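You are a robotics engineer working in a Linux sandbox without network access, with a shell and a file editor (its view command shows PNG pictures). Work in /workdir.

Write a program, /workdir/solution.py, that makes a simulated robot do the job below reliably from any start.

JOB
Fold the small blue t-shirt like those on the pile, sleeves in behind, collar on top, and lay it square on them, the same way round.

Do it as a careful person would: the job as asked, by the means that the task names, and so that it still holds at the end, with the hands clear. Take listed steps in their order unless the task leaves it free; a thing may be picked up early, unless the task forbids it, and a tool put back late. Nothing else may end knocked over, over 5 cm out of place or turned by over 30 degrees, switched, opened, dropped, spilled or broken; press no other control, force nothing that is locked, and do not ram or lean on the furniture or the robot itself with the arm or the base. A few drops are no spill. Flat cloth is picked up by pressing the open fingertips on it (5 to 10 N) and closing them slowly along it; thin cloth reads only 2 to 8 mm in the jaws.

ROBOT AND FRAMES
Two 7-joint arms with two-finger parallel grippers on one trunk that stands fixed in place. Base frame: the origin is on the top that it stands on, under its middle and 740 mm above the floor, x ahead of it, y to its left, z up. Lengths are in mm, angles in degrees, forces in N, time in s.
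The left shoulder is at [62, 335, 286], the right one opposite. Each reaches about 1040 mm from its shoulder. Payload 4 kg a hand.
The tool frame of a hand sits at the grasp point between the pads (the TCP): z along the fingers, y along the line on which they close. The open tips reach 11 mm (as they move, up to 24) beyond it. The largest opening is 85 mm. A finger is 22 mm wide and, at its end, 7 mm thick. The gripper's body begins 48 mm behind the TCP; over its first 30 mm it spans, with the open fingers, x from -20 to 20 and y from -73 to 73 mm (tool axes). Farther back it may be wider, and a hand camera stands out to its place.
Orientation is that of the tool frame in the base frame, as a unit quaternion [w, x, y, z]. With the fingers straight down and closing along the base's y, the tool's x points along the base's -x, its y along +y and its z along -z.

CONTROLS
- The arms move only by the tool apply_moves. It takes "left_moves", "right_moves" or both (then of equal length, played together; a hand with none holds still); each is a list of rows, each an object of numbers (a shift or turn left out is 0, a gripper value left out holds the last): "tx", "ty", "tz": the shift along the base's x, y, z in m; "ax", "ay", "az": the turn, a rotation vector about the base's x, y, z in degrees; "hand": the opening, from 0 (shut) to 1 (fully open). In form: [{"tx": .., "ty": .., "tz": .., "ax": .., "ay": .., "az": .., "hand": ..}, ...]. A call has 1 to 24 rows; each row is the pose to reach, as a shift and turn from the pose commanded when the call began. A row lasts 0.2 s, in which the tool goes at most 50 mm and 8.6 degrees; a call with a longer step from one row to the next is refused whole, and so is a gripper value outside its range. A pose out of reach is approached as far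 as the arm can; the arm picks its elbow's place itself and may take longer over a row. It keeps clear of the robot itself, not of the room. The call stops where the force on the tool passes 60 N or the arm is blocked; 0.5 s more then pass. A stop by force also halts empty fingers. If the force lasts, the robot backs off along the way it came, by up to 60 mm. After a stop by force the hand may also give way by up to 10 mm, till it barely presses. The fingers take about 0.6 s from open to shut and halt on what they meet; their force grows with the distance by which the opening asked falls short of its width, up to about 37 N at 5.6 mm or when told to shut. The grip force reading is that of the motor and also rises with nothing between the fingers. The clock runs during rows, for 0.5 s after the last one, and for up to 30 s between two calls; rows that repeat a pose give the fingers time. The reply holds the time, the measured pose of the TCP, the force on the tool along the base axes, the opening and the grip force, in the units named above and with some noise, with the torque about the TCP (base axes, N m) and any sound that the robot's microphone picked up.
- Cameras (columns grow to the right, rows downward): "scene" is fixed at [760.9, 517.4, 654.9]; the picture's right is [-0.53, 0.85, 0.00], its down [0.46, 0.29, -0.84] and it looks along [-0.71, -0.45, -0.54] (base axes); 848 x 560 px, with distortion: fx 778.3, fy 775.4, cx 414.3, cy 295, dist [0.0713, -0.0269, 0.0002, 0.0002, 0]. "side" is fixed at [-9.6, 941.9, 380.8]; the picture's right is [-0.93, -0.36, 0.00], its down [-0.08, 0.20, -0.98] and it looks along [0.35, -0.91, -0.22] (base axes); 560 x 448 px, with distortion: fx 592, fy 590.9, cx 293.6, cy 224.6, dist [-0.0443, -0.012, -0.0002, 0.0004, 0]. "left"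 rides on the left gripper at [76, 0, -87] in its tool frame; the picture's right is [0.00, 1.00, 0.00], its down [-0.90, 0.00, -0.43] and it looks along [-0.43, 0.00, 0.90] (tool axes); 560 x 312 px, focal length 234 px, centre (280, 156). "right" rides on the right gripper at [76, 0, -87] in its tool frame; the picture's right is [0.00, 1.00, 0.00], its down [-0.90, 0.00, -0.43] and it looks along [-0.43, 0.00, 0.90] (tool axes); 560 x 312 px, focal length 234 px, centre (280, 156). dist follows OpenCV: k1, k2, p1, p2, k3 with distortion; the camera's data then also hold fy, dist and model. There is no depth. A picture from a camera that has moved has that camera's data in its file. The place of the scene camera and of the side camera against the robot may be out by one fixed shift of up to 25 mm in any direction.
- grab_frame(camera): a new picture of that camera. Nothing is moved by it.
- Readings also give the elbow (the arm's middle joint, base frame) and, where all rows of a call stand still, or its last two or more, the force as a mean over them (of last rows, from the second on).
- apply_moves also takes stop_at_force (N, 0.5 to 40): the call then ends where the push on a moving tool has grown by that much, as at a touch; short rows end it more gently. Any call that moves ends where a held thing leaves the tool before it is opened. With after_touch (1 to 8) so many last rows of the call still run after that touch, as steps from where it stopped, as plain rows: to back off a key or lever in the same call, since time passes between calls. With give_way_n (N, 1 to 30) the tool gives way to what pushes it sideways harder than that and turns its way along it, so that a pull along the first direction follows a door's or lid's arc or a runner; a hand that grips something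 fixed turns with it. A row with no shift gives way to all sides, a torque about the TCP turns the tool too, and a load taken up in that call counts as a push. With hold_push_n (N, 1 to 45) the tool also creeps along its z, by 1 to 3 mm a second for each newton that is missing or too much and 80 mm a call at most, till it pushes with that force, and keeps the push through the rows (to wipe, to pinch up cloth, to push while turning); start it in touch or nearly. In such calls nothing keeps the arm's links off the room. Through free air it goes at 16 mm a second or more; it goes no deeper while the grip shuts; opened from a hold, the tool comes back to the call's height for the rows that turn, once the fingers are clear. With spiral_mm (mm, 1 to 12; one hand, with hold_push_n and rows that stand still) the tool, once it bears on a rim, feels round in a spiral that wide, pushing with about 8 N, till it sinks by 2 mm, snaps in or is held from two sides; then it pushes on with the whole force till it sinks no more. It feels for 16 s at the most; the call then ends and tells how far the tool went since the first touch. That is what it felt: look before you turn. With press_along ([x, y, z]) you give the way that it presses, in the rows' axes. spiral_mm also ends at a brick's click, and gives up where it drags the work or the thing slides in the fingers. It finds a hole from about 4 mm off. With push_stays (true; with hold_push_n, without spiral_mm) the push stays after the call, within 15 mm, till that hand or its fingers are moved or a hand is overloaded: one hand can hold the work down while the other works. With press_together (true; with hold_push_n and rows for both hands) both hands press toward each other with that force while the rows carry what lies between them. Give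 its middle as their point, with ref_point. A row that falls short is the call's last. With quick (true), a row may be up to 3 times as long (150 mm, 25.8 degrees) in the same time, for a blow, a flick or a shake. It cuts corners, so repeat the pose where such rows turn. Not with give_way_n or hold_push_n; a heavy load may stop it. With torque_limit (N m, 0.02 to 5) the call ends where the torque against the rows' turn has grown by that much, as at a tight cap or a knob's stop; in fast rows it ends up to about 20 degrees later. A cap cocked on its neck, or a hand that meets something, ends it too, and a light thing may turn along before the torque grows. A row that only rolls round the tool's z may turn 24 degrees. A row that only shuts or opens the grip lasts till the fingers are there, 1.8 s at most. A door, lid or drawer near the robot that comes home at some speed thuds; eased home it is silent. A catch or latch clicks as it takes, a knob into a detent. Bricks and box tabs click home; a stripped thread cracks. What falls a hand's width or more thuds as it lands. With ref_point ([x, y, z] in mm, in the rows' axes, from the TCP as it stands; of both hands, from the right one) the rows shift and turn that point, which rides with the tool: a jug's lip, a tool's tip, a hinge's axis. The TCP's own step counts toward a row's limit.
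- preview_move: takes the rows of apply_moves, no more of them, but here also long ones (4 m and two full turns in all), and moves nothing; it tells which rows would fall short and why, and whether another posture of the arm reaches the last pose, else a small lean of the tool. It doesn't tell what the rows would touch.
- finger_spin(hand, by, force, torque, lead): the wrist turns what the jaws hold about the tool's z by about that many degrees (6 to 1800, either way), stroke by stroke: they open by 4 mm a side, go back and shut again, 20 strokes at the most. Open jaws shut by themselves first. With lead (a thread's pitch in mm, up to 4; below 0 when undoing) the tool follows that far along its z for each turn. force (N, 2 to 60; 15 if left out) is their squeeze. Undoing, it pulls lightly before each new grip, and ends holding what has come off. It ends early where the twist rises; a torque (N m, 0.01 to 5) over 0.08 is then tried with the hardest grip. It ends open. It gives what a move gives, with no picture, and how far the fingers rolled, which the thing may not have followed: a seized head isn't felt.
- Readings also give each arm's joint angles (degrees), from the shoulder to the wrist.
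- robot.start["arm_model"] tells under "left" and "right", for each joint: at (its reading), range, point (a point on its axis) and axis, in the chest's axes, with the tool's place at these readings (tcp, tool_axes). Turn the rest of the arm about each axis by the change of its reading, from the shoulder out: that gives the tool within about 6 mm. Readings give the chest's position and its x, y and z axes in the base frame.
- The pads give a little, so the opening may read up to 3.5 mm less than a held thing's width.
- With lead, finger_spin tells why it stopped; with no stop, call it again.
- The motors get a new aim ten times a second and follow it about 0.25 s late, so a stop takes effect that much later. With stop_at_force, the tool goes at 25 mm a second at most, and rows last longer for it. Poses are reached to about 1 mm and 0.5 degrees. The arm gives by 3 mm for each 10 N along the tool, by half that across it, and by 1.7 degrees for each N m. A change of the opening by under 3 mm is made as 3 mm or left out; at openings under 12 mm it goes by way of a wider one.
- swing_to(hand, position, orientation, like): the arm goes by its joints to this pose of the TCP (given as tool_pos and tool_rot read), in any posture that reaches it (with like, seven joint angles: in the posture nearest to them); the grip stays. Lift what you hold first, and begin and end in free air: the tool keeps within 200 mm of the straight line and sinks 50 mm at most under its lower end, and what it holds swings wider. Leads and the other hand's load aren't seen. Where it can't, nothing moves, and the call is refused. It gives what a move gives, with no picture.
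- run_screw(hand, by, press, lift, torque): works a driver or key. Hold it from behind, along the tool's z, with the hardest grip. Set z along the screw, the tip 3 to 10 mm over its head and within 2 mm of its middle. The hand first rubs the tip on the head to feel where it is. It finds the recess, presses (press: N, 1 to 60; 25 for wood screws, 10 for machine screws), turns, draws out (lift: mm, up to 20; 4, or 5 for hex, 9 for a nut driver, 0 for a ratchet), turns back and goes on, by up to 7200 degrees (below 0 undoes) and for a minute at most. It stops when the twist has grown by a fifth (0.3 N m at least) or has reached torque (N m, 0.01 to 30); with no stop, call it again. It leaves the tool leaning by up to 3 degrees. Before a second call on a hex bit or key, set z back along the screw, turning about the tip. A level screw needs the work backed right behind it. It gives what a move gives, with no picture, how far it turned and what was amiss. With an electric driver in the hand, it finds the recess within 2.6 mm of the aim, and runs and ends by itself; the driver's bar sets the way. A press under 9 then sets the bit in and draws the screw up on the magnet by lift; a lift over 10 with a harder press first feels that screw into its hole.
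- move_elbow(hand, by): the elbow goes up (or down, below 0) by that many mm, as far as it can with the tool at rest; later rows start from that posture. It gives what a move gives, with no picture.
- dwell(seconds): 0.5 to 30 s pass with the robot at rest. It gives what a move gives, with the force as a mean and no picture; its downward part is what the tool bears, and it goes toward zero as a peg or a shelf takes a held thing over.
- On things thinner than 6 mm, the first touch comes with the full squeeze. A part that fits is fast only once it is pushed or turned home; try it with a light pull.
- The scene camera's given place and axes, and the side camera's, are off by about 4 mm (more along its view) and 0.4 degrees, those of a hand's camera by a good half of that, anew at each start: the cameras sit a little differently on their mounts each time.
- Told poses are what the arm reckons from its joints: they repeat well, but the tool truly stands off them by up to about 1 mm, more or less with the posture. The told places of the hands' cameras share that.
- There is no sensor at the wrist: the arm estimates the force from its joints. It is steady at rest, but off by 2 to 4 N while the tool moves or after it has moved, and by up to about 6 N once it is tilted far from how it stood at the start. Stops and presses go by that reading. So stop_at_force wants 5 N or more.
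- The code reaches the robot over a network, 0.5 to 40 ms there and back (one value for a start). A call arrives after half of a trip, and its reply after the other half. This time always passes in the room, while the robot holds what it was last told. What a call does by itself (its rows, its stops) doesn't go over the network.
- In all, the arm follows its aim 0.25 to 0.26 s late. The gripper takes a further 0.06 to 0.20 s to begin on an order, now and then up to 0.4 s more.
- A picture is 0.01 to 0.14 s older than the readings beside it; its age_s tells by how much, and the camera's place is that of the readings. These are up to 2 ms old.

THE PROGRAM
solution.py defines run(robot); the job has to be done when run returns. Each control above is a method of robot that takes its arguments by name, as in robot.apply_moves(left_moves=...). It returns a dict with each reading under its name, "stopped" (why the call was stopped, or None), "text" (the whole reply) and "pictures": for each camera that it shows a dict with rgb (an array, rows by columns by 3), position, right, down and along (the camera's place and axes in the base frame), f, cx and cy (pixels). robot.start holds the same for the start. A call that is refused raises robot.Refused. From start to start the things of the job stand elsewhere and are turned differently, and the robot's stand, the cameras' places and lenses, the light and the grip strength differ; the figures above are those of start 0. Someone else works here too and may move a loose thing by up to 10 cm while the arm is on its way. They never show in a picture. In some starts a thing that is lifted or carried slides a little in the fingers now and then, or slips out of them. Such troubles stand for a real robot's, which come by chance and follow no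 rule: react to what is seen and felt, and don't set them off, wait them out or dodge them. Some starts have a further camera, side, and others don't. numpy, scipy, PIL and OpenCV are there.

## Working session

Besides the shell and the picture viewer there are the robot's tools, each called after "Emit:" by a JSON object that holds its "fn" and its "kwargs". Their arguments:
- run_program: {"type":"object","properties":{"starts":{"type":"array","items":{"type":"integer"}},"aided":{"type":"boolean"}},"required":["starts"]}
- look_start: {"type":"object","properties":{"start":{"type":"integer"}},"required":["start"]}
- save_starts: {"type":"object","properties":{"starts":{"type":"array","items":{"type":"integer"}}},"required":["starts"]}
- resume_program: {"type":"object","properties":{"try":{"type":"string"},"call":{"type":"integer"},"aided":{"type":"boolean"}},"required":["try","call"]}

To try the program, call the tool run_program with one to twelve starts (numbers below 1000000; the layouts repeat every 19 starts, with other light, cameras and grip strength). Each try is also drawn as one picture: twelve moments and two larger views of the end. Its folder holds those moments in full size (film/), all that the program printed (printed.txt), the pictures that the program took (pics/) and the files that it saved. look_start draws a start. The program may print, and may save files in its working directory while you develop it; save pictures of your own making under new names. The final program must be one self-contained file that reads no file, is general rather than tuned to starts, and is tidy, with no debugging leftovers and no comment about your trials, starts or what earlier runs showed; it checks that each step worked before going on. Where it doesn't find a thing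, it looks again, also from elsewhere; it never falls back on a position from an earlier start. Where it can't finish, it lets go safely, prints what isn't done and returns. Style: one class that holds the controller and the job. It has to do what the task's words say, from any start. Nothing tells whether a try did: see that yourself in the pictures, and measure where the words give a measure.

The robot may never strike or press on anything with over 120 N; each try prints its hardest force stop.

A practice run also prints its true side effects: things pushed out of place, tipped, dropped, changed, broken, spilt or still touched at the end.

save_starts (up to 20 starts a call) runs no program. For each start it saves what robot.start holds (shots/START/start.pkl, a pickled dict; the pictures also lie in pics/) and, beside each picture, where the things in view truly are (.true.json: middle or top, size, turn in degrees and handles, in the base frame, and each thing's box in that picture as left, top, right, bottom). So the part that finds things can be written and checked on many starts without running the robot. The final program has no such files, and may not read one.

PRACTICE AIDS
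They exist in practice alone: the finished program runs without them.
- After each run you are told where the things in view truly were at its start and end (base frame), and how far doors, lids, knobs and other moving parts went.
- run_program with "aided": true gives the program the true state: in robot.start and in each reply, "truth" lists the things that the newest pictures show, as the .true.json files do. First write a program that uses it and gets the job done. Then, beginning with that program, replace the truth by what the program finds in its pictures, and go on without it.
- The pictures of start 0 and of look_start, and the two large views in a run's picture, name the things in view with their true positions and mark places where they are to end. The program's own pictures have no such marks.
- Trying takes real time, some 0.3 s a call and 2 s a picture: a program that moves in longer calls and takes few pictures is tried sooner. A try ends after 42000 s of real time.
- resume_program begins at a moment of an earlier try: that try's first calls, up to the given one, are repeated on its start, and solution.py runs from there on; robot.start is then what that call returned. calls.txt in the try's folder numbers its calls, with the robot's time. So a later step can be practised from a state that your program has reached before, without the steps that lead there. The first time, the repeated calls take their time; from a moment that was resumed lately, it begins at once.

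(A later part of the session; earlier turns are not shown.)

```bash
cd /workdir/dev; cat src/3_see.py src/4_carry.py
```

```text
    # ------------------------------------------------------------------ seeing

    def picture(self, k):
        """A picture of a hand's camera, with its blueness, its redness and the part not hidden by the fingers.

        The camera's colour cast is taken from the table, in the wide views with the hand open.
        """
        reply = self.robot.grab_frame(camera=HANDS[k]); self.truth = reply.get('truth'); picture = dict(reply['pictures'][HANDS[k]])  # dev
        #> picture = dict(self.robot.grab_frame(camera=HANDS[k])['pictures'][HANDS[k]])
        colours = cv2.GaussianBlur(picture['rgb'].astype(np.float32), (0, 0), .8) + 1
        rows, columns = np.indices(colours.shape[:2])
        picture.update(free=np.float32(rows < 165), hue=colours / colours.mean(2, keepdims=True),
                       shade=np.log(picture['rgb'].astype(np.float32).sum(2) + 10))
        if self.pair[k, 6] > 80:
            aside = abs(columns - picture['cx'])
            between, beside = (aside < 77) & (rows < 298), (aside > 130) & (rows < 165 + .4 * aside)
            picture['free'] = np.float32((rows < 190) | between | beside)
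            table = (self.sample(picture, 'free', self.grid, 0) > .99) & (self.grid[..., 0] < FAR_X)
            self.casts[k] = np.median(self.sample(picture, 'hue', self.grid, 0)[table], 0)
        red, green, blue = cv2.split(colours / self.casts[k])
        picture.update(blue=(blue - red) / (blue + red + 30), red=(red - green) / (red + green + 30))
        return picture

    @staticmethod
    def sample(picture, layer, places, height):
        """A layer of a picture at places (rows by columns by x, y) of a level plane."""
        rays = np.concatenate([places, np.full_like(places[..., :1], height)], -1) - picture['position']
        scale = picture['f'] / np.maximum(rays @ picture['along'], 1)
        columns = picture['cx'] - .5 + rays @ picture['right'] * scale
        rows = picture['cy'] - .5 + rays @ picture['down'] * scale
        return cv2.remap(picture[layer], columns.astype(np.float32), rows.astype(np.float32), cv2.INTER_LINEAR)

    def mosaic(self, pictures, layer, places, height):
        """A layer at places, each from the nearest camera that sees it. Not a number where none does."""
        values, nearest = np.full(places.shape[:2], np.nan), np.full(places.shape[:2], np.inf)
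        for picture in pictures:
            distance = norm(places - picture['position'][:2]) / picture['position'][2]
            use = (self.sample(picture, 'free', places, height) > .99) & (distance < nearest)
            values[use], nearest[use] = self.sample(picture, layer, places, height)[use], distance[use]
        return values

    def patch(self, values, sure, edge):
        """The largest patch on the table whose values pass sure, out to where they fall below edge."""
        core = ndimage.binary_opening(values > sure, iterations=2)
        labels, count = ndimage.label(ndimage.binary_dilation(core, iterations=4) & (values > edge))
        sizes = ndimage.sum(self.grid[..., 0] < FAR_X + 20, labels, np.arange(1, count + 1))
        if count == 0 or sizes.max() * MAP_STEP ** 2 < 5000:
            return np.zeros(MAP_SHAPE, bool)
        return labels == np.argmax(sizes) + 1

    def map_cloth(self, pictures, height):
        """Maps the shirt, how deep each place lies inside it, and its motif. Tells whether all of it is seen."""
        blue = self.mosaic(pictures, 'blue', self.grid, height)
        self.pictures = pictures
        self.cloth = ndimage.binary_fill_holes(self.patch(blue, .24, .18))
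        inside, outside = (ndimage.distance_transform_edt(mask) for mask in (self.cloth, ~self.cloth))
        self.depth = MAP_STEP * ndimage.gaussian_filter(np.where(self.cloth, inside - .5, .5 - outside), .7)
        self.motif = (self.depth > 6) & (blue < .075)
        return self.cloth.any() and np.isnan(blue[ndimage.binary_dilation(self.cloth, iterations=2)]).sum() < 25

    def look(self, height=5.):
        """Maps the shirt from above, with more views as long as part of it is hidden."""
        pictures = []
        for shift in ([0, 0, 0, 0, 0], [-40, 20, 90, -15, -22], [80, 230, 100, 0, -12], [40, 330, 130, 20, -22]):
            x, y, z, turn, lean = shift
            self.travel(VIEW + [[x, side * y, z, side * turn, lean, 0, 0] for side in SIDES])
            pictures += [self.picture(k) for k in (0, 1)]
            if self.map_cloth(pictures, height):
                break
        self.snap(height)  # dev
        if not self.cloth.any():
            raise RuntimeError('the blue shirt is not to be seen')

    def snap(self, height=5.):  # dev
        self.shots += 1; log('LOOK', self.shots, 'area', int(self.cloth.sum() * 4), 'motif', int(self.motif.sum() * 4), 'clock', self.reading['clock'])  # dev
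        log('   truth', [str(t)[:330] for t in self.truth or [] if 'blue' in str(t)])  # dev
        G = np.stack(np.indices((400, 1000)), -1) * 1.5 + [-130, -750]  # dev
        ps = [dict(p, **{str(c): p['rgb'][..., c].astype(np.float32) for c in range(3)}) for p in self.pictures]  # dev
        self.image = np.nan_to_num(np.stack([self.mosaic(ps, str(c), G, height) for c in (2, 1, 0)], -1)).astype(np.uint8); self.mark([])  # dev
    def mark(self, points, colour=(0, 0, 255), text='', line=False):  # dev
        P = ((np.reshape(points, (-1, 2)) - [-130, -750]) / 1.5)[:, ::-1].round().astype(np.int32)  # dev
        if line: cv2.polylines(self.image, [P], True, colour, 1)  # dev
        for p in P[:0 if line else None]: cv2.circle(self.image, tuple(map(int, p)), 4, colour, -1)  # dev
        if text: cv2.putText(self.image, text, (400, 50), 0, 1, colour, 2)  # dev
        cv2.imwrite(f'look{self.shots:02d}.jpg', self.image)  # dev
    @staticmethod
    def at(layer, places):
        """A map's values at places."""
        index = np.round((np.asarray(places) - MAP_ORIGIN) / MAP_STEP).astype(int)
        return layer[tuple(np.moveaxis(np.clip(index, 0, np.subtract(MAP_SHAPE, 1)), -1, 0))]

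    def motif_in(self, frame):
        return within(self.grid[self.motif].mean(0), frame)

    @staticmethod
    def outline(mask):
        """Points 2 mm apart round a patch, counter-clockwise."""
        contours = cv2.findContours(mask.astype(np.uint8), cv2.RETR_EXTERNAL, cv2.CHAIN_APPROX_NONE)[0]
        points = max(contours, key=len)[:, 0, ::-1] * MAP_STEP + MAP_ORIGIN
        points = ndimage.gaussian_filter1d(points, 1.2, axis=0, mode='wrap')
        run = np.r_[0, np.cumsum(norm(np.diff(points, axis=0)))]
        return np.stack([np.interp(np.arange(0, run[-1], 2), run, axis) for axis in points.T], 1)

    @staticmethod
    def sharpness(line):
        """How sharply an outline turns at each point: 1 at a square corner, below 0 in a notch."""
        return wrap(heading(np.roll(line, -12, 0) - line) - heading(line - np.roll(line, 12, 0))) / 90

    def off_pile(self, places):
        """How far places lie outside the pile's outline."""
        return (abs(within(places, self.pile)) - [self.width / 2, self.length / 2]).max(-1)

    def workable(self, places):
        """Tells for each place whether the bare table bears a pinch there."""
        return (places[..., 0] >= NEAR_X) & (places[..., 0] <= FAR_X) & (self.off_pile(places) > 40)

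    def inset(self, point, depth):
        """The nearest workable place that lies so deep inside the shirt."""
        places = self.grid[self.depth >= depth]
        places = places[self.workable(places)]
        if not len(places):
            raise RuntimeError('the shirt lies out of reach')
        return places[np.argmin(norm(places - point))]

    def span(self, start, end, depth):
        """The first and the last place on a line that lie so deep inside the shirt."""
        line = np.linspace(start, end, int(norm(end - start)))
        inside = line[self.at(self.depth, line) >= depth]
        if not len(inside):
            raise RuntimeError('the shirt is not where it was seen')
        return inside[[0, -1]]

    def still_there(self, k, height):
        """Tells whether the shirt lies under a hovering hand as the map has it."""
        places = self.pair[k, :2] + np.stack(np.indices((61, 61)), -1) * 2. - 60
        blue = self.mosaic([self.picture(k)], 'blue', places, height)
        depth = self.at(self.depth, places)
        wrong = (blue > .25) & (depth < -12) | (blue < .12) & (depth > 12) & ~self.at(self.motif, places)
        log('   hover wrong', int(wrong.sum()))  # dev
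        return wrong.sum() < 250

    @staticmethod
    def edge(shape, use=None):
        """Points round a polygon, as far as use(across, along) picks them."""
        sides = zip(shape, np.roll(shape, -1, 0))
        points = np.concatenate([np.linspace(a, b, int(norm(b - a) / 8) + 2)[1:-1] for a, b in sides])
        return points if use is None else points[use(*points.T)]

    def misfit(self, points, frame):
        """How deep points given in a frame lie inside the shirt."""
        index = (placed(points, frame) - MAP_ORIGIN) / MAP_STEP
        return ndimage.map_coordinates(self.depth, index.T, order=1, mode='nearest')

    def fit(self, points, frame, scales=(20, 3)):
        """The frame nearby that lays the points on the shirt's outline."""
        def misfit(change):
            return self.misfit(points, frame + change / [1, 1, 3])

        for scale in scales:
            frame = frame + least_squares(misfit, np.zeros(3), loss='cauchy', f_scale=scale).x / [1, 1, 3]
        return frame

    def locate(self, shape, angle, use=None):
        """The frame of a shirt of that shape, which points roughly along a heading and may lie anywhere."""
        frame = np.r_[self.grid[self.cloth].mean(0), angle]
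        frame[:2] = placed(-(shape.min(0) + shape.max(0)) / 2, frame)
        return self.fit(self.edge(shape, use), frame)

    # ------------------------------------------------------------------ pinching, carrying, letting go

    @staticmethod
    def touching(poses, height):
        """The poses, set so high that the lowest edge of the fingertips is at that height."""
        poses = np.array(poses)
        half = poses[..., 6] / 2
        along, across = (abs(np.sin(np.radians((poses[..., 4:6] * unit(poses[..., 3] + turn)).sum(-1)))) for turn in (0, 90))
        poses[..., 2] = height + 11 * along + (half + 6) * across - 57 + np.sqrt(57 ** 2 - (half - 6.2) ** 2)
        return poses

    def pinches(self, grip, camera, opening, height):
        """Poses that pinch at a grip with both fingertips level, and their costs."""
        place, _, turns = grip
        turn, lean = (a.ravel() for a in np.meshgrid(np.unique(np.r_[np.linspace(*turns, 5), 0]), np.arange(-30, 37, 3.)))
        toward = unit(camera + turn)
        poses = np.c_[place + toward * np.clip(lean / 2, -5, 5)[:, None], 0 * turn, camera + turn,
                      toward * lean[:, None], 0 * turn + opening]
        return self.touching(poses, height), (turn / 25) ** 2 + (lean / 10) ** 2

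    def poised(self, k, place, camera, opening, height, lean=0.):
        """The cost and the pair that set one hand's fingertips level at a place, with the other hand parked."""
        options, leans = [(pose[None], np.zeros(1)) for pose in PARK], np.arange(-45, 46, 3.)
        poses = np.array([[*place, 0, camera, *(size * unit(camera)), opening] for size in leans])
        options[k] = self.touching(poses, height), ((leans - lean) / 10) ** 2
        return self.choose(options)

    def plan(self, hands, grasp, cameras, route, twist):
        """The pairs that carry the grips along a route from a grasp, and the worst cost among them."""
        route = np.concatenate([grasp[None, hands, :3], route])
        turns = np.linspace(0, twist or 0, len(route))
        if len(hands) == 2:
            turns = np.unwrap(heading(route[:, 0] - route[:, 1]), period=360)
        pair, path, worst = grasp, [], 0
        for points, turn in zip(route[1:], turns[1:] - turns[0]):
            pair = pair.copy()
            out = heading(points - SHOULDERS[hands])
            wish = np.clip(cameras + turn, out - 150, out + 150)
            fade = np.exp(-norm(points - pair[hands, :3]) / 120)[:, None]
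            pair[hands] = np.c_[points, wish, pair[hands, 4:6] * fade, 0 * wish]
            cost, pair = self.leaned(pair)
            if twist is not None:
                cost += (((wish - cameras - turn) / 15) ** 2).sum()
            pair[hands, 2] = self.touching(pair[hands], points[:, 2])[:, 2]
            path.append(pair)
            worst = max(worst, cost)
            if worst > UNUSABLE:
                break
        return worst, path

    def plans(self, grips, routes, opening, height, twist):
        """All usable ways to take the grips along one of the routes, the best first."""
        found = []
        for hands in map(list, itertools.permutations((0, 1), len(grips))):
            ways = []
            for k, (place, inward, _) in zip(hands, grips):
                out = heading(place - SHOULDERS[k, :2])
                ways.append([c for c in wrap(inward) + np.arange(-450, 451, 180) if abs(c - out) < 200])
            for cameras in itertools.product(*ways):
                options = [(PARK[k][None], np.zeros(1)) for k in (0, 1)]
                for k, grip, camera in zip(hands, grips, cameras):
                    options[k] = self.pinches(grip, camera, opening, height)
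                cost, grasp = self.choose(options)
                for extra, route in routes if cost < UNUSABLE else ():
                    worst, path = self.plan(hands, grasp, np.array(cameras), np.array(route, float), twist)
                    if worst < UNUSABLE:
                        found.append((cost + worst + extra, hands, grasp, path))
        return sorted(found, key=lambda plan: self.chance.normal(plan[0], 2 * self.misses))

    @staticmethod
    def changed(pair, hands, shift=(0, 0), up=0., opening=None):
        pair = pair.copy()
        pair[hands, :2] += shift
        pair[hands, 2] += up
        if opening is not None:
            pair[hands, 6] = opening
        return pair

    def holding(self):
        return [k for k in (0, 1) if self.pair[k, 6] < 19 and .7 < self.read(k, 'width') < 25]

    def carry(self, grips, routes, stroke=36., opening=36., height=0., stride=60., twist=0.):
        """Pinches the shirt at one or two grips, takes them along the best route, and strokes the pinched cloth flat.

        A grip is a place, the heading into the cloth, and the range by which the jaws may be turned from it. A route
        is an extra cost and a list of the fingertips' places. twist is the turn of a single hand on the way, or None
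        where it does not matter. Returns None where no plan is in reach, else whether the carry ran to its end.
        """
        if self.carries >= MOST_CARRIES:
            raise RuntimeError('the shirt does not come to lie smooth')
        refusals = 0
        t = time.time(); found = self.plans(grips, routes, opening, height, twist)  # dev
        log('  carry', [np.round(g[0]).tolist() for g in grips], 'plans', [(round(float(p[0]), 1), p[1]) for p in found[:6]], 'took', time.time() - t)  # dev
        for _, hands, grasp, path in found:  # dev
        #> for _, hands, grasp, path in self.plans(grips, routes, opening, height, twist):
            hover = self.leaned(self.changed(grasp, hands, up=115))[1]
            inward = np.array([grip[1] for grip in grips])
            inward += wrap(2 * (grasp[hands, 3] + 90 - inward)) / 2
            onward = -stroke * unit(inward + path[-1][hands, 3] - grasp[hands, 3])
            opened = self.changed(path[-1], hands, 11 / stroke * onward, opening=22)
            stroked = self.leaned(self.changed(path[-1], hands, onward, opening=22))[1]
            leave = [opened, stroked, self.changed(stroked, hands, up=35, opening=40)]
            ahead = np.clip(170 - stroked[hands, 0].min(), 0, 100) * (abs(stroked[hands, 1]).min() > 250)
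            leave.append(self.leaned(self.changed(stroked, hands, (ahead, 0), up=125, opening=40))[1])
            pinch = [self.changed(grasp, hands, up=up) for up in (55, 12, 0)]
            if self.clear(self.way(self.pair, hover) + pinch + path + leave):
                self.travel(hover)
                if max(norm(self.astray(k)) for k in hands) < 220 and self.reachable(pinch[::2] + path):
                    break
                refusals += 1
                if refusals > 8:
                    return None
        else:
            return None
        self.mark([g[0] for g in grips]); self.mark(path[-1][hands, :2], (0, 255, 0))  # dev
        self.carries += 1
        self.misses += 1
        if not all(self.still_there(k, height + 5) for k in hands):
            return False
        for shift, left in ((.34, .4), (.5, 0)):
            pinch.append(self.changed(grasp, hands, shift * opening * unit(inward), opening=left * opening))
            pinch[-1][hands] = self.touching(pinch[-1][hands], height)
        if not (self.go(pinch, 65) and self.go(path[:1], stride) and self.holding() == sorted(hands)):
            return self.let_go()
        if not self.go(path[1:] + path[-1:], stride):
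            done = np.argmin([norm(pair[hands, :3] - self.pair[hands, :3]).sum() for pair in path])
            if done < len(path) / 2 or norm(self.pair[hands, :3] - path[-1][hands, :3]).max() > 90:
                self.go(list(itertools.takewhile(lambda pair: abs(pair[hands, 1]).max() > 190, path[done::-1])), stride)
                return self.let_go()
            self.go(path[done:], stride)
        self.released, self.misses = path[-1][hands, :2].mean(0), 0
        if not self.go(leave, 50):
            rise = [self.changed(self.pair, hands, up=up, opening=30) for up in (11, 50)]
            if not self.go(rise + leave[-1:], 50):
                self.let_go()
        return True

    def let_go(self):
        """After a miss or a slip: lays down what is still held, well on the table, and lifts the open hands."""
        held = self.holding()
        log('  LET GO', held)  # dev
        empty = [k for k in (0, 1) if k not in held]
        self.go([self.changed(self.pair, empty, up=8, opening=40)])
        self.go([self.leaned(self.changed(self.pair, empty, up=np.maximum(0, 130 - self.pair[empty, 2])))[1]])
        if len(held) == 1 and self.pair[held[0], 2] > 100:
            k, goal = held[0], PARK.copy()
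            goal[k] = np.r_[self.pair[k, :6], 0]
            self.go(self.way(self.pair, self.leaned(goal)[1]))
            goal[k, 0], goal[k, 3] = 260, -SIDES[k] * 45
            self.go(self.way(self.pair, self.leaned(goal)[1]), 70)
            goal[k, 1:3] = goal[k, 1] - np.sign(goal[k, 1]) * min(goal[k, 2], abs(goal[k, 1]) + 180), 20
            self.go(self.way(self.pair, self.leaned(goal)[1]), 70)
        elif held:
            goal = self.changed(self.pair, held, up=np.minimum(0, 70 - self.pair[held, 2]), opening=0)
            self.go(self.way(self.pair, self.leaned(goal)[1]), 70)
        self.go([self.changed(self.pair, held, up=4, opening=50)])
        self.go([self.leaned(self.changed(self.pair, held, up=np.maximum(0, 160 - self.pair[held, 2])))[1]])
        return False
```

```bash
cd /workdir/dev; cat src/5_spread.py src/6_fold.py
```

```text
    # ------------------------------------------------------------------ spreading the shirt out

    @staticmethod
    def swept(*keys):
        """The places of two grips along key frames of (x, y, z of their middle, heading of the first, distance)."""
        route = []
        for start, end in zip(np.array(keys[:-1], float), np.array(keys[1:], float)):
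            count = int(max(norm((end - start)[:3]) / 118, abs(end - start)[3] / 30)) + 1
            for x, y, z, angle, distance in np.linspace(start, end, count + 1)[1:]:
                route.append([np.r_[[x, y] + sign * unit(angle) * distance / 2, z] for sign in SIDES])
        return route

    def lay_routes(self, places, distance, middle_x, face_down, toward):
        """Routes that lift the shirt by two places and lay it along the table.

        The face that looks the way the hands go comes to lie down. face_down is the heading, as the shirt lies now,
        of the face that should, and toward is the sign of y toward which the hands had better go.
        """
        middle, angle, hang = np.mean(places, 0), heading(places[0] - places[1]), 400
        routes = []
        for way, end in itertools.product(SIDES, range(-360, 361, 180)):
            if abs(end - angle) > 200:
                continue
            wrong = face_down is not None and way * unit(face_down + end - angle)[1] < 0
            keys = [[*middle, 0, angle, distance], [*middle, 40, angle, distance],
                    [250, np.clip(middle[1], -60, 60), hang * .7, angle, distance]]
            if abs(end - angle) > 30:
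                keys += [[255, 0, hang + 10, angle, distance], [255, 0, hang + 15, end, distance]]
            keys += [[middle_x + x, way * y, z, end + 5 * way, distance]
                     for x, y, z in ((38, -265, hang + 15), (38, -265, hang), (4, 120, 30), (0, 170, 6))]
            routes.append((abs(end - angle) / 45 + 40 * wrong + 15 * (way == -toward), self.swept(*keys)))
        return routes

    def draw_out(self, grip, **pinch):
        """Lifts the shirt by one grip and draws it out along the table."""
        middle, far = self.grid[self.cloth].mean(0), min(340, abs(self.pile[1]) - 180)
        over = [max(middle[0], 150), np.clip(middle[1], -170, 170)] if abs(middle[1]) < 330 else [270, middle[1]]
        routes = []
        for way in SIDES:
            keys = [[*grip[0], 0], [*grip[0], 40 + pinch['height']], [*(grip[0] + middle) / 2, 220], [*over, 480],
                    [260, -way * 190, 520], [260, way * (far - 40), 45], [260, way * far, 10]]
            routes.append((0, np.array(self.swept(*np.pad(keys, ((0, 0), (0, 2)))))[:, :1]))
        return self.carry([grip], routes, stride=80, twist=None, **pinch)

    def lift_by_tip(self, held):
        """Draws the shirt out by the tip that lies farthest from where it was last held."""
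        line = self.outline(self.cloth)
        reach = norm(line - (self.grid[self.cloth].mean(0) if held is None else held))
        tips = np.flatnonzero(reach == ndimage.maximum_filter1d(reach, 31, mode='wrap'))
        order = np.argsort(self.chance.normal(-reach[tips], 40 * self.misses))
        for i in np.r_[tips[order], np.arange(0, len(line), 30)]:
            inward = heading(line[norm(line - line[i]) < 45].mean(0) - line[i] +
                             3 * unit(heading(line[(i + 5) % len(line)] - line[i - 5]) + 90))
            grip = self.inset(line[i] + 14 * unit(inward), 9), inward, (-30, 30)
            done = self.draw_out(grip, height=2 - min(self.misses, 3))
            if done is not None:
                return done
        return None

    def lift_by_two(self, places, middle_x, face_down=None, toward=0):
        """Lifts the shirt by two places, with the cloth taut between them, and lays it out along the table."""
        places, opening = np.array([self.inset(place, 4) for place in places]), 32
        along, distance = heading(places[1] - places[0]), norm(places[1] - places[0]) - opening + 5
        if distance < 135:
            return None
        grips = [(places[0], along, (-28, 28)), (places[1], along + 180, (-28, 28))]
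        routes = self.lay_routes(places, distance, middle_x, face_down, toward)
        return self.carry(grips, routes, stroke=28, opening=opening, height=-min(self.misses, 2))

    def stitching(self, line):
        """For each point of an outline and each distance inside it: how much darker it is there than to both sides."""
        inward = unit(heading(np.roll(line, -8, 0) - np.roll(line, 8, 0)) + 90)
        shade = self.mosaic(self.pictures, 'shade', line[:, None] + inward[:, None] * np.arange(6., 26)[:, None], 5)
        shade = ndimage.uniform_filter1d(np.nan_to_num(shade), 15, axis=0, mode='wrap')
        return np.minimum(shade[:, :-8], shade[:, 8:]) - shade[:, 4:-4]

    def find_edges(self, held):
        """Long pieces of the outline that begin at a corner, as (merit, two places, outward heading), the best first.

        A piece counts for more where it is straight, ends at a second corner or shows the hem's stitching.
        """
        line = self.outline(self.cloth)
        sharp, stitching, found = self.sharpness(line), self.stitching(line), []
        corners = np.flatnonzero((sharp > .45) & (sharp == ndimage.maximum_filter1d(sharp, 21, mode='wrap')))
        for corner, way in itertools.product(corners, SIDES):
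            index = (corner + way * np.arange(190)) % len(line)
            edge, options = line[index] - line[corner], []
            for n in np.flatnonzero(abs(norm(edge) - 265) < 60):
                along, inward = unit(heading(edge[n]) + np.array([0, 90 * way]))
                aside, second = edge[:n] @ inward, min(sharp[index[n]], 1)
                dent = (np.minimum(np.maximum.accumulate(-aside), np.maximum.accumulate(-aside[::-1])[::-1]) + aside).max()
                merit = min(sharp[corner], 1) + .6 * second + aside.min() / 70 - dent / (60 if second > .6 else 15)
                if second > .45 and np.median(stitching[index[10:n - 10]], axis=0).max() > .03:
                    merit += .6 + second
                else:
                    merit -= abs(norm(edge[n]) - 310) / 130
                if held is not None:
                    merit += .15 * (norm(line[corner] - held) < 80) - 2 * (norm(line[corner] + edge[n] / 2 - held) < 80)
                options.append((merit, [line[corner] + 12 * along, line[index[n]] - 14 * along], heading(-inward)))
            if options:
                merit, places, outward = max(options, key=lambda option: option[0])
                found.append((merit, [self.inset(place, 8) for place in places], outward))
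        return sorted(found, key=lambda option: self.chance.normal(-option[0], .2 * self.misses))

    def find_end(self, collar, held):
        """The frame in which the shirt's hem or its collar end best matches the outline, and how well (1 at best).

        The end that was last held counts for less: a lip may be turned under there.
        """
        edge = self.edge(BODY, lambda u, v: (v > 392) | (abs(v - 170) < 40) if collar else v < 150)
        inside = np.array(list(itertools.product(range(-135, 136, 15), np.arange(20, 250, 15) + 130 * collar)))
        tolerance = np.where(abs(edge[:, 0]) < HALF_WIDTH, 5 if collar else 8, 14)

        def match(frame):
            score = np.exp(-(self.misfit(edge, frame) / tolerance) ** 2).mean() - 2 * np.mean(self.misfit(inside, frame) < 0)
            if self.motif.sum() > 50:
                score -= .3 * np.clip(norm(self.motif_in(frame) - [0, MOTIF]) / 40 - .7, -.3, 1)
            return score - .3 * (held is not None and norm(placed([0, 400 * collar], frame) - held) < 100)

        line, frames = self.outline(self.cloth), []
        for i in range(0, len(line), 3):
            ahead = np.roll(line, -i, 0)[:200]
            end = ahead[np.argmin(abs(norm(ahead - line[i]) - 300))]
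            frame = np.r_[(line[i] + end) / 2, heading(end - line[i]) + 90]
            frames.append(np.r_[placed([0, 394], frame), frame[2] + 180] if collar else frame)
        frame = max((self.fit(edge, frame, [5]) for frame in sorted(frames, key=match)[-8:]), key=match)
        return match(frame), frame

    def lift_by_end(self, collar, frame):
        """Lifts the shirt by both shoulders or both corners of the hem, and lays it out face up, collar to the left."""
        line = within(self.outline(self.cloth), frame)
        if collar:
            places = [line[np.argmin(norm((line - [side * 140, 398]) * [2, 1]))] - [0, 6] for side in SIDES]
        else:
            places = [line[np.argmin(norm(line - [side * 230, -75]))] + [-side * 11, 3] for side in SIDES]
        return self.lift_by_two(placed(places, frame), 220, frame[2] + 180 * (self.face_up() != collar), 1 if collar else -1)

    def face_up(self):
        return self.motif.sum() * MAP_STEP ** 2 > 500

    def lying_flat(self):
        """The shirt's frame if it lies flat and face up, along the table and in its middle; else None."""
        if not self.face_up():
            return None
        frame = self.lying_as(BODY, 90 * np.sign(self.grid[self.motif].mean(0)[1] - self.grid[self.cloth].mean(0)[1]))
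        if frame is None or abs(abs(frame[2]) - 90) >= 14:
            return None
        return frame if (abs(placed([0, 220], frame) - [230, 0]) < [50, 100]).all() else None

    def lifts(self, held, history, areas):
        """The ways to go on spreading the shirt, the most promising first, as (name, method, arguments).

        Both hands are used for as long as the areas that the shirt has covered keep growing.
        """
        if np.median(self.off_pile(self.grid[self.cloth])) < 40:
            yield 'tip', self.take_off_pile, ()
            self.look()
        stalled = np.argmax(np.array(areas[::-1]) + 1500 * np.arange(len(areas)))
        hopeful = stalled < np.interp(areas[-1], [70000, 85000, 115000, 125000], [0, 2, 3, 7])
        if self.misses < 4 and (hopeful or history[-1:] == ['tip']):
            ends = [(*self.find_end(collar, held), collar) for collar in (False, True)]
            log('  ends', *[x for e in ends for x in e[:2]])  # dev
            (hem_match, hem, _), (top_match, top, _) = ends
            if min(hem_match, top_match) > .55 and abs(wrap(hem[2] - top[2])) < 15:
                whole_hem = within(hem[:2], top)[1] < 12 or history[-1:] == ['shoulders']
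                order = [0, 1] if self.face_up() and whole_hem and history[-2:] != ['hem'] * 2 else [1, 0]
            else:
                order = np.argsort([-hem_match, -top_match - .1])
            edges = self.find_edges(held)
            for match, frame, collar in (ends[i] for i in order):
                if match > (.6 if edges and edges[0][0] > 1.9 else .45):
                    yield 'shoulders' if collar else 'hem', self.lift_by_end, (collar, frame)
            for merit, places, outward in edges:
                log('  edge', merit, *places)  # dev
                if merit > .3 - .25 * (hopeful or history[-2:] == ['tip'] * 2):
                    face_down = outward + 180 * (not self.face_up()) if areas[-1] > 90000 else None
                    yield 'edge', self.lift_by_two, (places, 230, face_down)
        yield 'tip', self.lift_by_tip, (held,)

    def spread(self):
        """Works on the shirt till it lies flat and face up along the table. Returns its frame.

        The hands take it to the pile best with its collar to the left, so it is turned round where it can be.
        """
        held, history, areas, turns_left = None, [], [], 2
        while True:
            self.look()
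            frame = self.lying_flat()
            if frame is not None:
                if frame[2] > 0 or not turns_left:
                    return frame
                turns_left -= 1
            areas = areas * (history[-1:] != ['tip']) + [self.cloth.sum() * MAP_STEP ** 2]
            for name, lift, arguments in self.lifts(held, history, areas):
                done = lift(*arguments)
                if done is not None:
                    self.mark([], text=name); log('OP', name, done)  # dev
                    held = self.released if done else None
                    history.append(name)
                    break
            else:
                raise RuntimeError('no part of the shirt is in reach')

    # ------------------------------------------------------------------ folding

    @staticmethod
    def trimmed(low, high, start=0.):
        """The outline of the shirt's body between two lines along it, from a line across it up to the collar."""
        shape = np.clip(BODY, [low, start], [high, LENGTH])
        shape[2:, 1] = np.interp(shape[2:, 0], *BODY[:1:-1].T)
        return shape

    def lying_as(self, shape, angle, slack=1.):
        """The shirt's frame if it lies face up in that shape, roughly along a heading; else None."""
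        def sleeveless(across, along):
            return (abs(across) < 130) | (along < ARMPIT - 30)

        frame, edge = self.locate(shape, angle, sleeveless), self.edge(shape, sleeveless)
        side_fold = np.isin(edge[:, 0], shape[:2, 0]) & (abs(edge[:, 0]) < HALF_WIDTH)
        hem_fold = (edge[:, 1] == shape[0, 1]) & (shape[0, 1] > 0)
        wrong = abs(self.misfit(edge, frame)) / np.where(side_fold | hem_fold, 16, 11) / slack
        motif = self.motif_in(frame) - [0, MOTIF] if self.face_up() else np.full(2, np.inf)
        self.mark(placed(shape, frame), (0, 255, 255), line=True); log('  lying', frame, 'wrong', np.percentile(wrong, 90), wrong.max(), 'motif', np.clip(motif, -999, 999), self.misfit(edge, frame)[::4] if np.median(wrong) < .5 else '')  # dev
        return frame if np.percentile(wrong, 90) < 1 and wrong.max() < 1.8 and norm(motif) < 18 * slack else None

    def tuck_under(self, places, outward, flap, pull, opening):
        """Pinches up a ridge at both ends of a fold line, lifts it till the flap beyond it hangs free, and lays
        the shirt down again over that flap, drawn outward by pull."""
        taut, high = places + np.outer(SIDES, 4 * unit(heading(places[0] - places[1]))), flap + 24 - opening / 2
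        keys = [(-opening / 2 - 4, 14), (-.45 * flap, .47 * high), (-.92 * flap, high), (-.72 * flap, high - 16),
                (-.45 * flap, .52 * high), (min(-22, pull - 28), 40), (pull, 8)]
        route = [np.c_[taut + shift * unit(outward), [z, z]] for shift, z in keys]
        grips = [(place, outward + 180, (-8, 8)) for place in places]
        if not self.workable(places).all():
            return None
        return self.carry(grips, [(0, route)], stroke=32, opening=opening, height=-1 - min(self.misses, 2), stride=35)

    def tuck_side(self, frame, side, distance):
        """Folds one side in behind, with its sleeve, along a line at that distance from the motif."""
        line = self.motif_in(frame)[0] + side * distance
        places = self.span(*placed([[line, -30], [line - 5 * side, LENGTH + 30]], frame), 9)
        outward = frame[2] - 90 * side
        pull = FAR_X - 3 - places[:, 0].max() if unit(outward)[0] > 0 else 21
        return self.tuck_under(places, outward, flap=150, pull=pull, opening=32)

    def tuck_hem(self, frame):
        """Folds the hem in behind, so far that the pinch for the last fold will hold it too."""
        line = (LENGTH - self.length) / 2 + 32
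        places = self.span(*placed([[-self.width, line], [self.width, line]], frame), 12)
        return self.tuck_under(places, frame[2] + 180, flap=line + 2, pull=-4, opening=60)

    def fold(self, frame):
        """Folds the flat shirt and lays it on the pile. Tells whether all steps worked."""
        half, outer = self.width / 2 - 14, 1 if unit(frame[2])[1] > 0 else -1
        shapes = [BODY, self.trimmed(*sorted((self.motif_in(frame)[0] + outer * (half - 10), -outer * HALF_WIDTH))),
                  self.trimmed(-half, half), self.trimmed(-half, half, (LENGTH - self.length) / 2 + 30)]
        steps = [lambda: self.tuck_side(frame, outer, half - 15), lambda: self.tuck_side(frame, -outer, half),
                 lambda: self.tuck_hem(frame), lambda: self.lay_on_pile(frame)]
        stage = 0
        for _ in range(len(steps) + 3):
            done = steps[stage]()
            self.mark([], text=f'fold{stage}'); log('OP fold', stage, done)  # dev
            if done and stage == len(steps) - 1:
                return True
            self.look(8)
            for stage in range(min(stage + 1, len(steps) - 1), stage - 1, -1):
                found = self.lying_as(shapes[stage], frame[2], 1.5)
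                if found is not None:
                    frame = found
                    break
            else:
                return False
        return False
```

```bash
cd /workdir/dev; cat t27.py t29.py t24.py; ls /workdir; ls /workdir/*/037* -d 2>/dev/null
```

```text
"""final builds: replays the pile views of a run: every packet laid, rectified, with neat()'s numbers. t27.py run [last]"""
import subprocess,sys,importlib.util,glob,json,cv2,numpy as np
src=''.join(open(f).read() for f in sorted(glob.glob('/workdir/dev/src/[0-9]_*.py')))
open('/tmp/devsol.py','w').write('\n'.join(l for l in src.split('\n') if '#> ' not in l)); sys.path.insert(0,'/tmp'); import devsol as S
out=[]; S.log=lambda *a:out.append(' '.join(str(np.round(x).astype(int).tolist() if not isinstance(x,str) else x) for x in a))
f=S.ShirtFolder.__new__(S.ShirtFolder); f.grid=np.stack(np.indices(S.MAP_SHAPE),-1)*S.MAP_STEP+S.MAP_ORIGIN; f.pair=S.VIEW.copy(); f.mark=lambda *a,**k:0; f.snap=lambda *a:0
class R:
    def grab_frame(s,camera): return {'pictures':{camera:s.p}}
f.robot=R(); f.casts=np.ones((2,3),np.float32)
def pic(j):
    p={k:np.array(v) if isinstance(v,list) else v for k,v in json.load(open(j)).items()}; p['rgb']=cv2.imread(j[:-4]+'png')[...,::-1]; f.robot.p=p; return f.picture(0)
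def rect(ps,frame,h,name):
    g=S.placed(np.stack(np.meshgrid(np.arange(-135,135,.75),np.arange(140,-140,-.75)),-1),frame)
    ps=[dict(p,**{str(c):p['rgb'][...,c].astype(np.float32) for c in range(3)}) for p in ps]
    im=np.ascontiguousarray(np.nan_to_num(np.stack([f.mosaic(ps,str(c),g,h) for c in (2,1,0)],-1)).astype(np.uint8)); cv2.putText(im,name,(3,16),0,.6,(0,0,255),2)
    cv2.rectangle(im,(int((135-94.5)/.75),int((140-114.5)/.75)),(int((135+94.5)/.75),int((140+114.5)/.75)),(0,255,0),1); return im
if __name__=='__main__':
  ims=[]
  for d in sorted(glob.glob(f'/workdir/runs/{sys.argv[1]}_*'),key=lambda d:int(d.split('start')[-1])):
    n=d.split('start')[-1]; P=sorted([p for p in glob.glob(d+'/pics/*t.json') if '/000_' not in p],key=lambda p:int(p.split('/')[-1].split('_')[0]))
    pos=np.array([json.load(open(p))['position'] for p in P]); f.pile=None; found=[]; seen=0; used=-1
    for i in range(1,len(P)):
        if i-1>used and abs(pos[i,2]-458)<8 and abs(pos[i-1,2]-458)<8 and abs(abs(pos[i,1]-pos[i-1,1])-120)<6 and abs(pos[i,1])>400:
            used=i; ps=[pic(P[i-1]),pic(P[i])]; f.view_pile=lambda m:ps; mid=np.array([pos[i,0]-48,(pos[i,1]+pos[i-1,1])/2])
            f.map_cloth(ps,55)
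            if f.pile is None or not f.cloth.any() or (f.off_pile(f.grid[f.cloth])<0).mean()<.5:
                f.pile_sightings=lambda:[mid]
                try: f.find_pile(); seen=0
                except RuntimeError: pass
                continue
            seen+=1
            if seen<=2:
                ok=f.look_on_pile(); neat=f.face_up() and f.neat(); r=(rect(ps,f.pile,f.pile_height+16,n+(' ok' if ok and neat else ' X')),f'{n} {ok and neat} pile {f.pile.round().astype(int).tolist()} h{f.pile_height} {out[-1][7:]}')
                if seen==2 and was: found[-1]=r
                elif seen==1: found.append(r); was=ok
    for im,t in found[-1 if len(sys.argv)>2 else 0:]: ims.append(im); print(t)
  c=6 if len(ims)<19 else 8
  ims+=[ims[0]*0]*(-len(ims)%c); cv2.imwrite('/workdir/pics/m.png',cv2.resize(np.vstack([np.hstack(ims[i:i+c]) for i in range(0,len(ims),c)]),None,fx=5.4/c,fy=5.4/c,interpolation=cv2.INTER_AREA))
exec(open('/workdir/dev/t21.py').read().split('for pile in')[0])
f.travel=lambda g:0
def carry(grips,routes,stroke=36,opening=36,height=0,stride=0,twist=0.):
    out=[]
    for short,route in routes[:5]:
        p=f.plans(grips,[(0,route)],opening,height,twist)[:1]
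        if p: f.pair=p[0][2].copy()
        out.append((short,round(float(p[0][0])),int(f.clear(p[0][3]))) if p else None)
    return out
f.carry=carry
for pile in ([169,520,182],[164,520,182],[160,520,182],[154,518,184],[164,505,178],[185,-510,5],[190,-520,1]):
    f.pile=np.array(pile,float); fr=np.array([285.,-220,90]); put(f.trimmed(-78,78,138),fr); print(pile,f.lay_on_pile(fr))
exec(open('/workdir/dev/t21.py').read().split('for pile in')[0])
def travel(g): f.pair=g.copy()
def go(p,s=0):
    k=int(np.allclose(p[-1][0],S.PARK[0]))
    print('   ',k,[q[k].round().astype(int).tolist() for q in p],f.clear(p),f.arm(k,np.array(f.in_rows(p,20))[:,k])[1].max().round()); f.pair=p[-1].copy(); return True
f.travel,f.go=travel,go
for a,b in ((36,211),(211,36),(136,211),(211,136)):
    print(a,b); f.pile=np.array([a,-520,1.]); f.push_pile(np.array([b,-520.]))
f.pile=np.array([164,520,180.])
for fr in ([285,-220,90],[300,-220,84],[270,-260,102],[300,220,-90]):
    fr=np.array(fr,float); print(fr)
    put(np.array([[-80,138],[80,138],[80,190],[112,240],[80,260],[80,420],[-80,420],[-80,260],[-100,240],[-80,200.]]),fr); f.pair=S.VIEW.copy(); print(f.push_in_corners(fr))
    put(f.trimmed(-80,80),fr); print(f.tuck_hem(fr))
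dev
pics
runs
shots
solution.py
start0
/workdir/runs/037_start140
/workdir/runs/037_start141
/workdir/runs/037_start143
/workdir/runs/037_start145
/workdir/runs/037_start147
/workdir/runs/037_start149
/workdir/runs/037_start150
/workdir/runs/037_start151
/workdir/runs/037_start152
/workdir/runs/037_start153
/workdir/runs/037_start154
/workdir/runs/037_start157
```

```bash
cd /workdir/dev; python3 t27.py 037; cat t21.py | head -30; for d in ../runs/037_*; do echo $d $(tail -1 $d/calls.txt | cut -c1-60); done
```

```text
140 True pile [213, 520, 182] h43 [3, 3] -2 size [12, -5] beyond [10, -1, 3, -4] misfit [-17, 7] bulge 11 motif [5, -39] thick 39
141 True pile [167, 518, -179] h41 [7, 2] -3 size [7, -2] beyond [9, -1, -2, -1] misfit [-14, 2] bulge 11 motif [-5, -42] thick 40
143 True pile [165, 520, 182] h45 [3, -4] 1 size [2, 2] beyond [1, -4, 1, 5] misfit [-18, 3] bulge 12 motif [2, -36] thick 40
145 False pile [169, 524, 182] h44 [8, 4] 0 size [12, -1] beyond [15, 0, -3, -1] misfit [-15, 7] bulge 7 motif [-5, -43] thick 45
145 True pile [168, 524, 181] h43 [3, -2] -2 size [11, 3] beyond [10, 0, 1, 3] misfit [-11, 7] bulge 7 motif [-6, -37] thick 38
147 False pile [196, -513, 4] h42 [-9, 2] 2 size [-19, 7] beyond [-19, 6, 0, 2] misfit [-19, 3] bulge 5 motif [-3, -37] thick 44
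147 True pile [196, -513, 5] h41 [0, -1] 0 size [3, 12] beyond [-1, 3, 4, 9] misfit [-13, 8] bulge 11 motif [-2, -32] thick 30
149 False pile [218, 523, 181] h41 [11, -3] -1 size [-19, -13] beyond [2, -11, -21, -1] misfit [-16, -3] bulge 5 motif [0, -42] thick 48
149 True pile [218, 523, 181] h43 [7, -4] 0 size [-4, -2] beyond [5, -6, -9, 3] misfit [-14, 3] bulge 7 motif [7, -38] thick 38
150 False pile [153, 519, 184] h41 [-11, -19] 1 size [7, -11] beyond [-8, -26, 15, 15] misfit [-15, 4] bulge 6 motif [-1, -38] thick 40
150 False pile [154, 518, 184] h41 [-1, -24] -4 size [9, -3] beyond [4, -28, 5, 25] misfit [-14, 4] bulge 9 motif [-6, -38] thick 40
150 False pile [154, 518, 183] h41 [1, -23] 1 size [-3, -4] beyond [1, -27, -5, 23] misfit [-14, 4] bulge 7 motif [-9, -34] thick 42
151 True pile [167, 519, 181] h43 [0, -6] 2 size [14, 0] beyond [4, -7, 10, 7] misfit [-11, 8] bulge 13 motif [5, -40] thick 39
152 True pile [165, 520, 182] h40 [8, -8] -1 size [2, -11] beyond [10, -15, -7, 5] misfit [-17, 3] bulge 6 motif [0, -43] thick 46
153 False pile [166, 519, 181] h46 [9, 8] -6 size [21, 4] beyond [16, 9, 5, -5] misfit [-13, 9] bulge 18 motif [5, -38] thick 50
153 False pile [165, 519, 182] h45 [12, 6] -2 size [15, 3] beyond [22, 6, -7, -3] misfit [-12, 9] bulge 9 motif [-7, -29] thick 48
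153 False pile [165, 520, 182] h44 [2, 12] 0 size [14, 6] beyond [9, 15, 5, -9] misfit [-14, 7] bulge 13 motif [-6, -35] thick 36
153 True pile [166, 519, 181] h45 [-1, -5] 1 size [11, 0] beyond [0, -5, 11, 5] misfit [-14, 9] bulge 11 motif [4, -34] thick 36
154 False pile [190, -508, 5] h40 [2, 17] 0 size [9, 16] beyond [0, 21, 9, -4] misfit [-14, 13] bulge 22 motif [4, -47] thick 46
154 False pile [190, -509, 5] h40 [11, 10] -8 size [20, 7] beyond [19, 12, 0, -5] misfit [-11, 13] bulge 18 motif [0, -48] thick 46
154 True pile [190, -510, 6] h40 [5, -4] 1 size [10, 12] beyond [13, 0, -3, 12] misfit [-21, 9] bulge 8 motif [-12, -36] thick 35
157 False pile [194, -520, 4] h41 [0, 12] 4 size [-3, 13] beyond [0, 19, -2, -6] misfit [-15, 14] bulge 9 motif [-5, -43] thick 51
157 True pile [194, -521, 3] h39 [9, -1] -2 size [-4, 11] beyond [7, 5, -11, 6] misfit [-14, 7] bulge 4 motif [5, -36] thick 36
from fake import *
import cv2
from scipy import ndimage
S.log=lambda *a:None
r,f=make(0); f.mark=lambda *a,**k:0; f.snap=lambda *a:0; f.fetch_pile=lambda:0; f.width,f.length,f.pile_height=189,229,44
def put(shape,frame):
    m=np.zeros(S.MAP_SHAPE,np.uint8); cv2.fillPoly(m,[((S.placed(shape,frame)-S.MAP_ORIGIN)/2)[:,::-1].round().astype(np.int32)],1); f.cloth=m>0
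    a,b=(ndimage.distance_transform_edt(x) for x in (f.cloth,~f.cloth)); f.depth=2*np.where(f.cloth,a-.5,.5-b)
def carry(grips,routes,stroke=36,opening=36,height=0,stride=0,twist=0.,least=0):
    out=[]
    for c,hands,grasp,path in f.plans(grips,routes,opening,height,twist)[:3]:
        f.pair=grasp.copy(); out.append((round(float(c)),hands,bool(f.clear(path))))
    return out
f.carry=carry
for pile in ([164,520,180],[214,520,180],[136,-520,0]):
    f.pile=np.array(pile,float)
    for w,fr in ((150,[285,-220,90]),(158,[300,-220,84]),(150,[270,-220,102])):
        fr=np.array(fr,float); put(f.trimmed(-w/2,w/2),fr); a=f.tuck_hem(fr); put(f.trimmed(-w/2,w/2,138),fr); print(pile,w,a,f.lay_on_pile(fr))
    put(np.array([[-90,-110],[90,-110],[90,110],[-90,110]]),f.pile); f.look_on_pile=lambda:0; print('  off',f.take_off_pile())
../runs/037_start140 184 398.2 s apply_moves
../runs/037_start141 174 392.9 s apply_moves
../runs/037_start143 198 406.5 s apply_moves
../runs/037_start145 467 972.3 s apply_moves
../runs/037_start147 616 1289.5 s apply_moves
../runs/037_start149 396 823.1 s apply_moves
../runs/037_start150 1072 2250.3 s apply_moves
../runs/037_start151 404 871.1 s apply_moves
../runs/037_start152 273 576.2 s apply_moves
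../runs/037_start153 1227 2574.1 s apply_moves
../runs/037_start154 960 2002.4 s apply_moves
../runs/037_start157 448 934.7 s apply_moves
```

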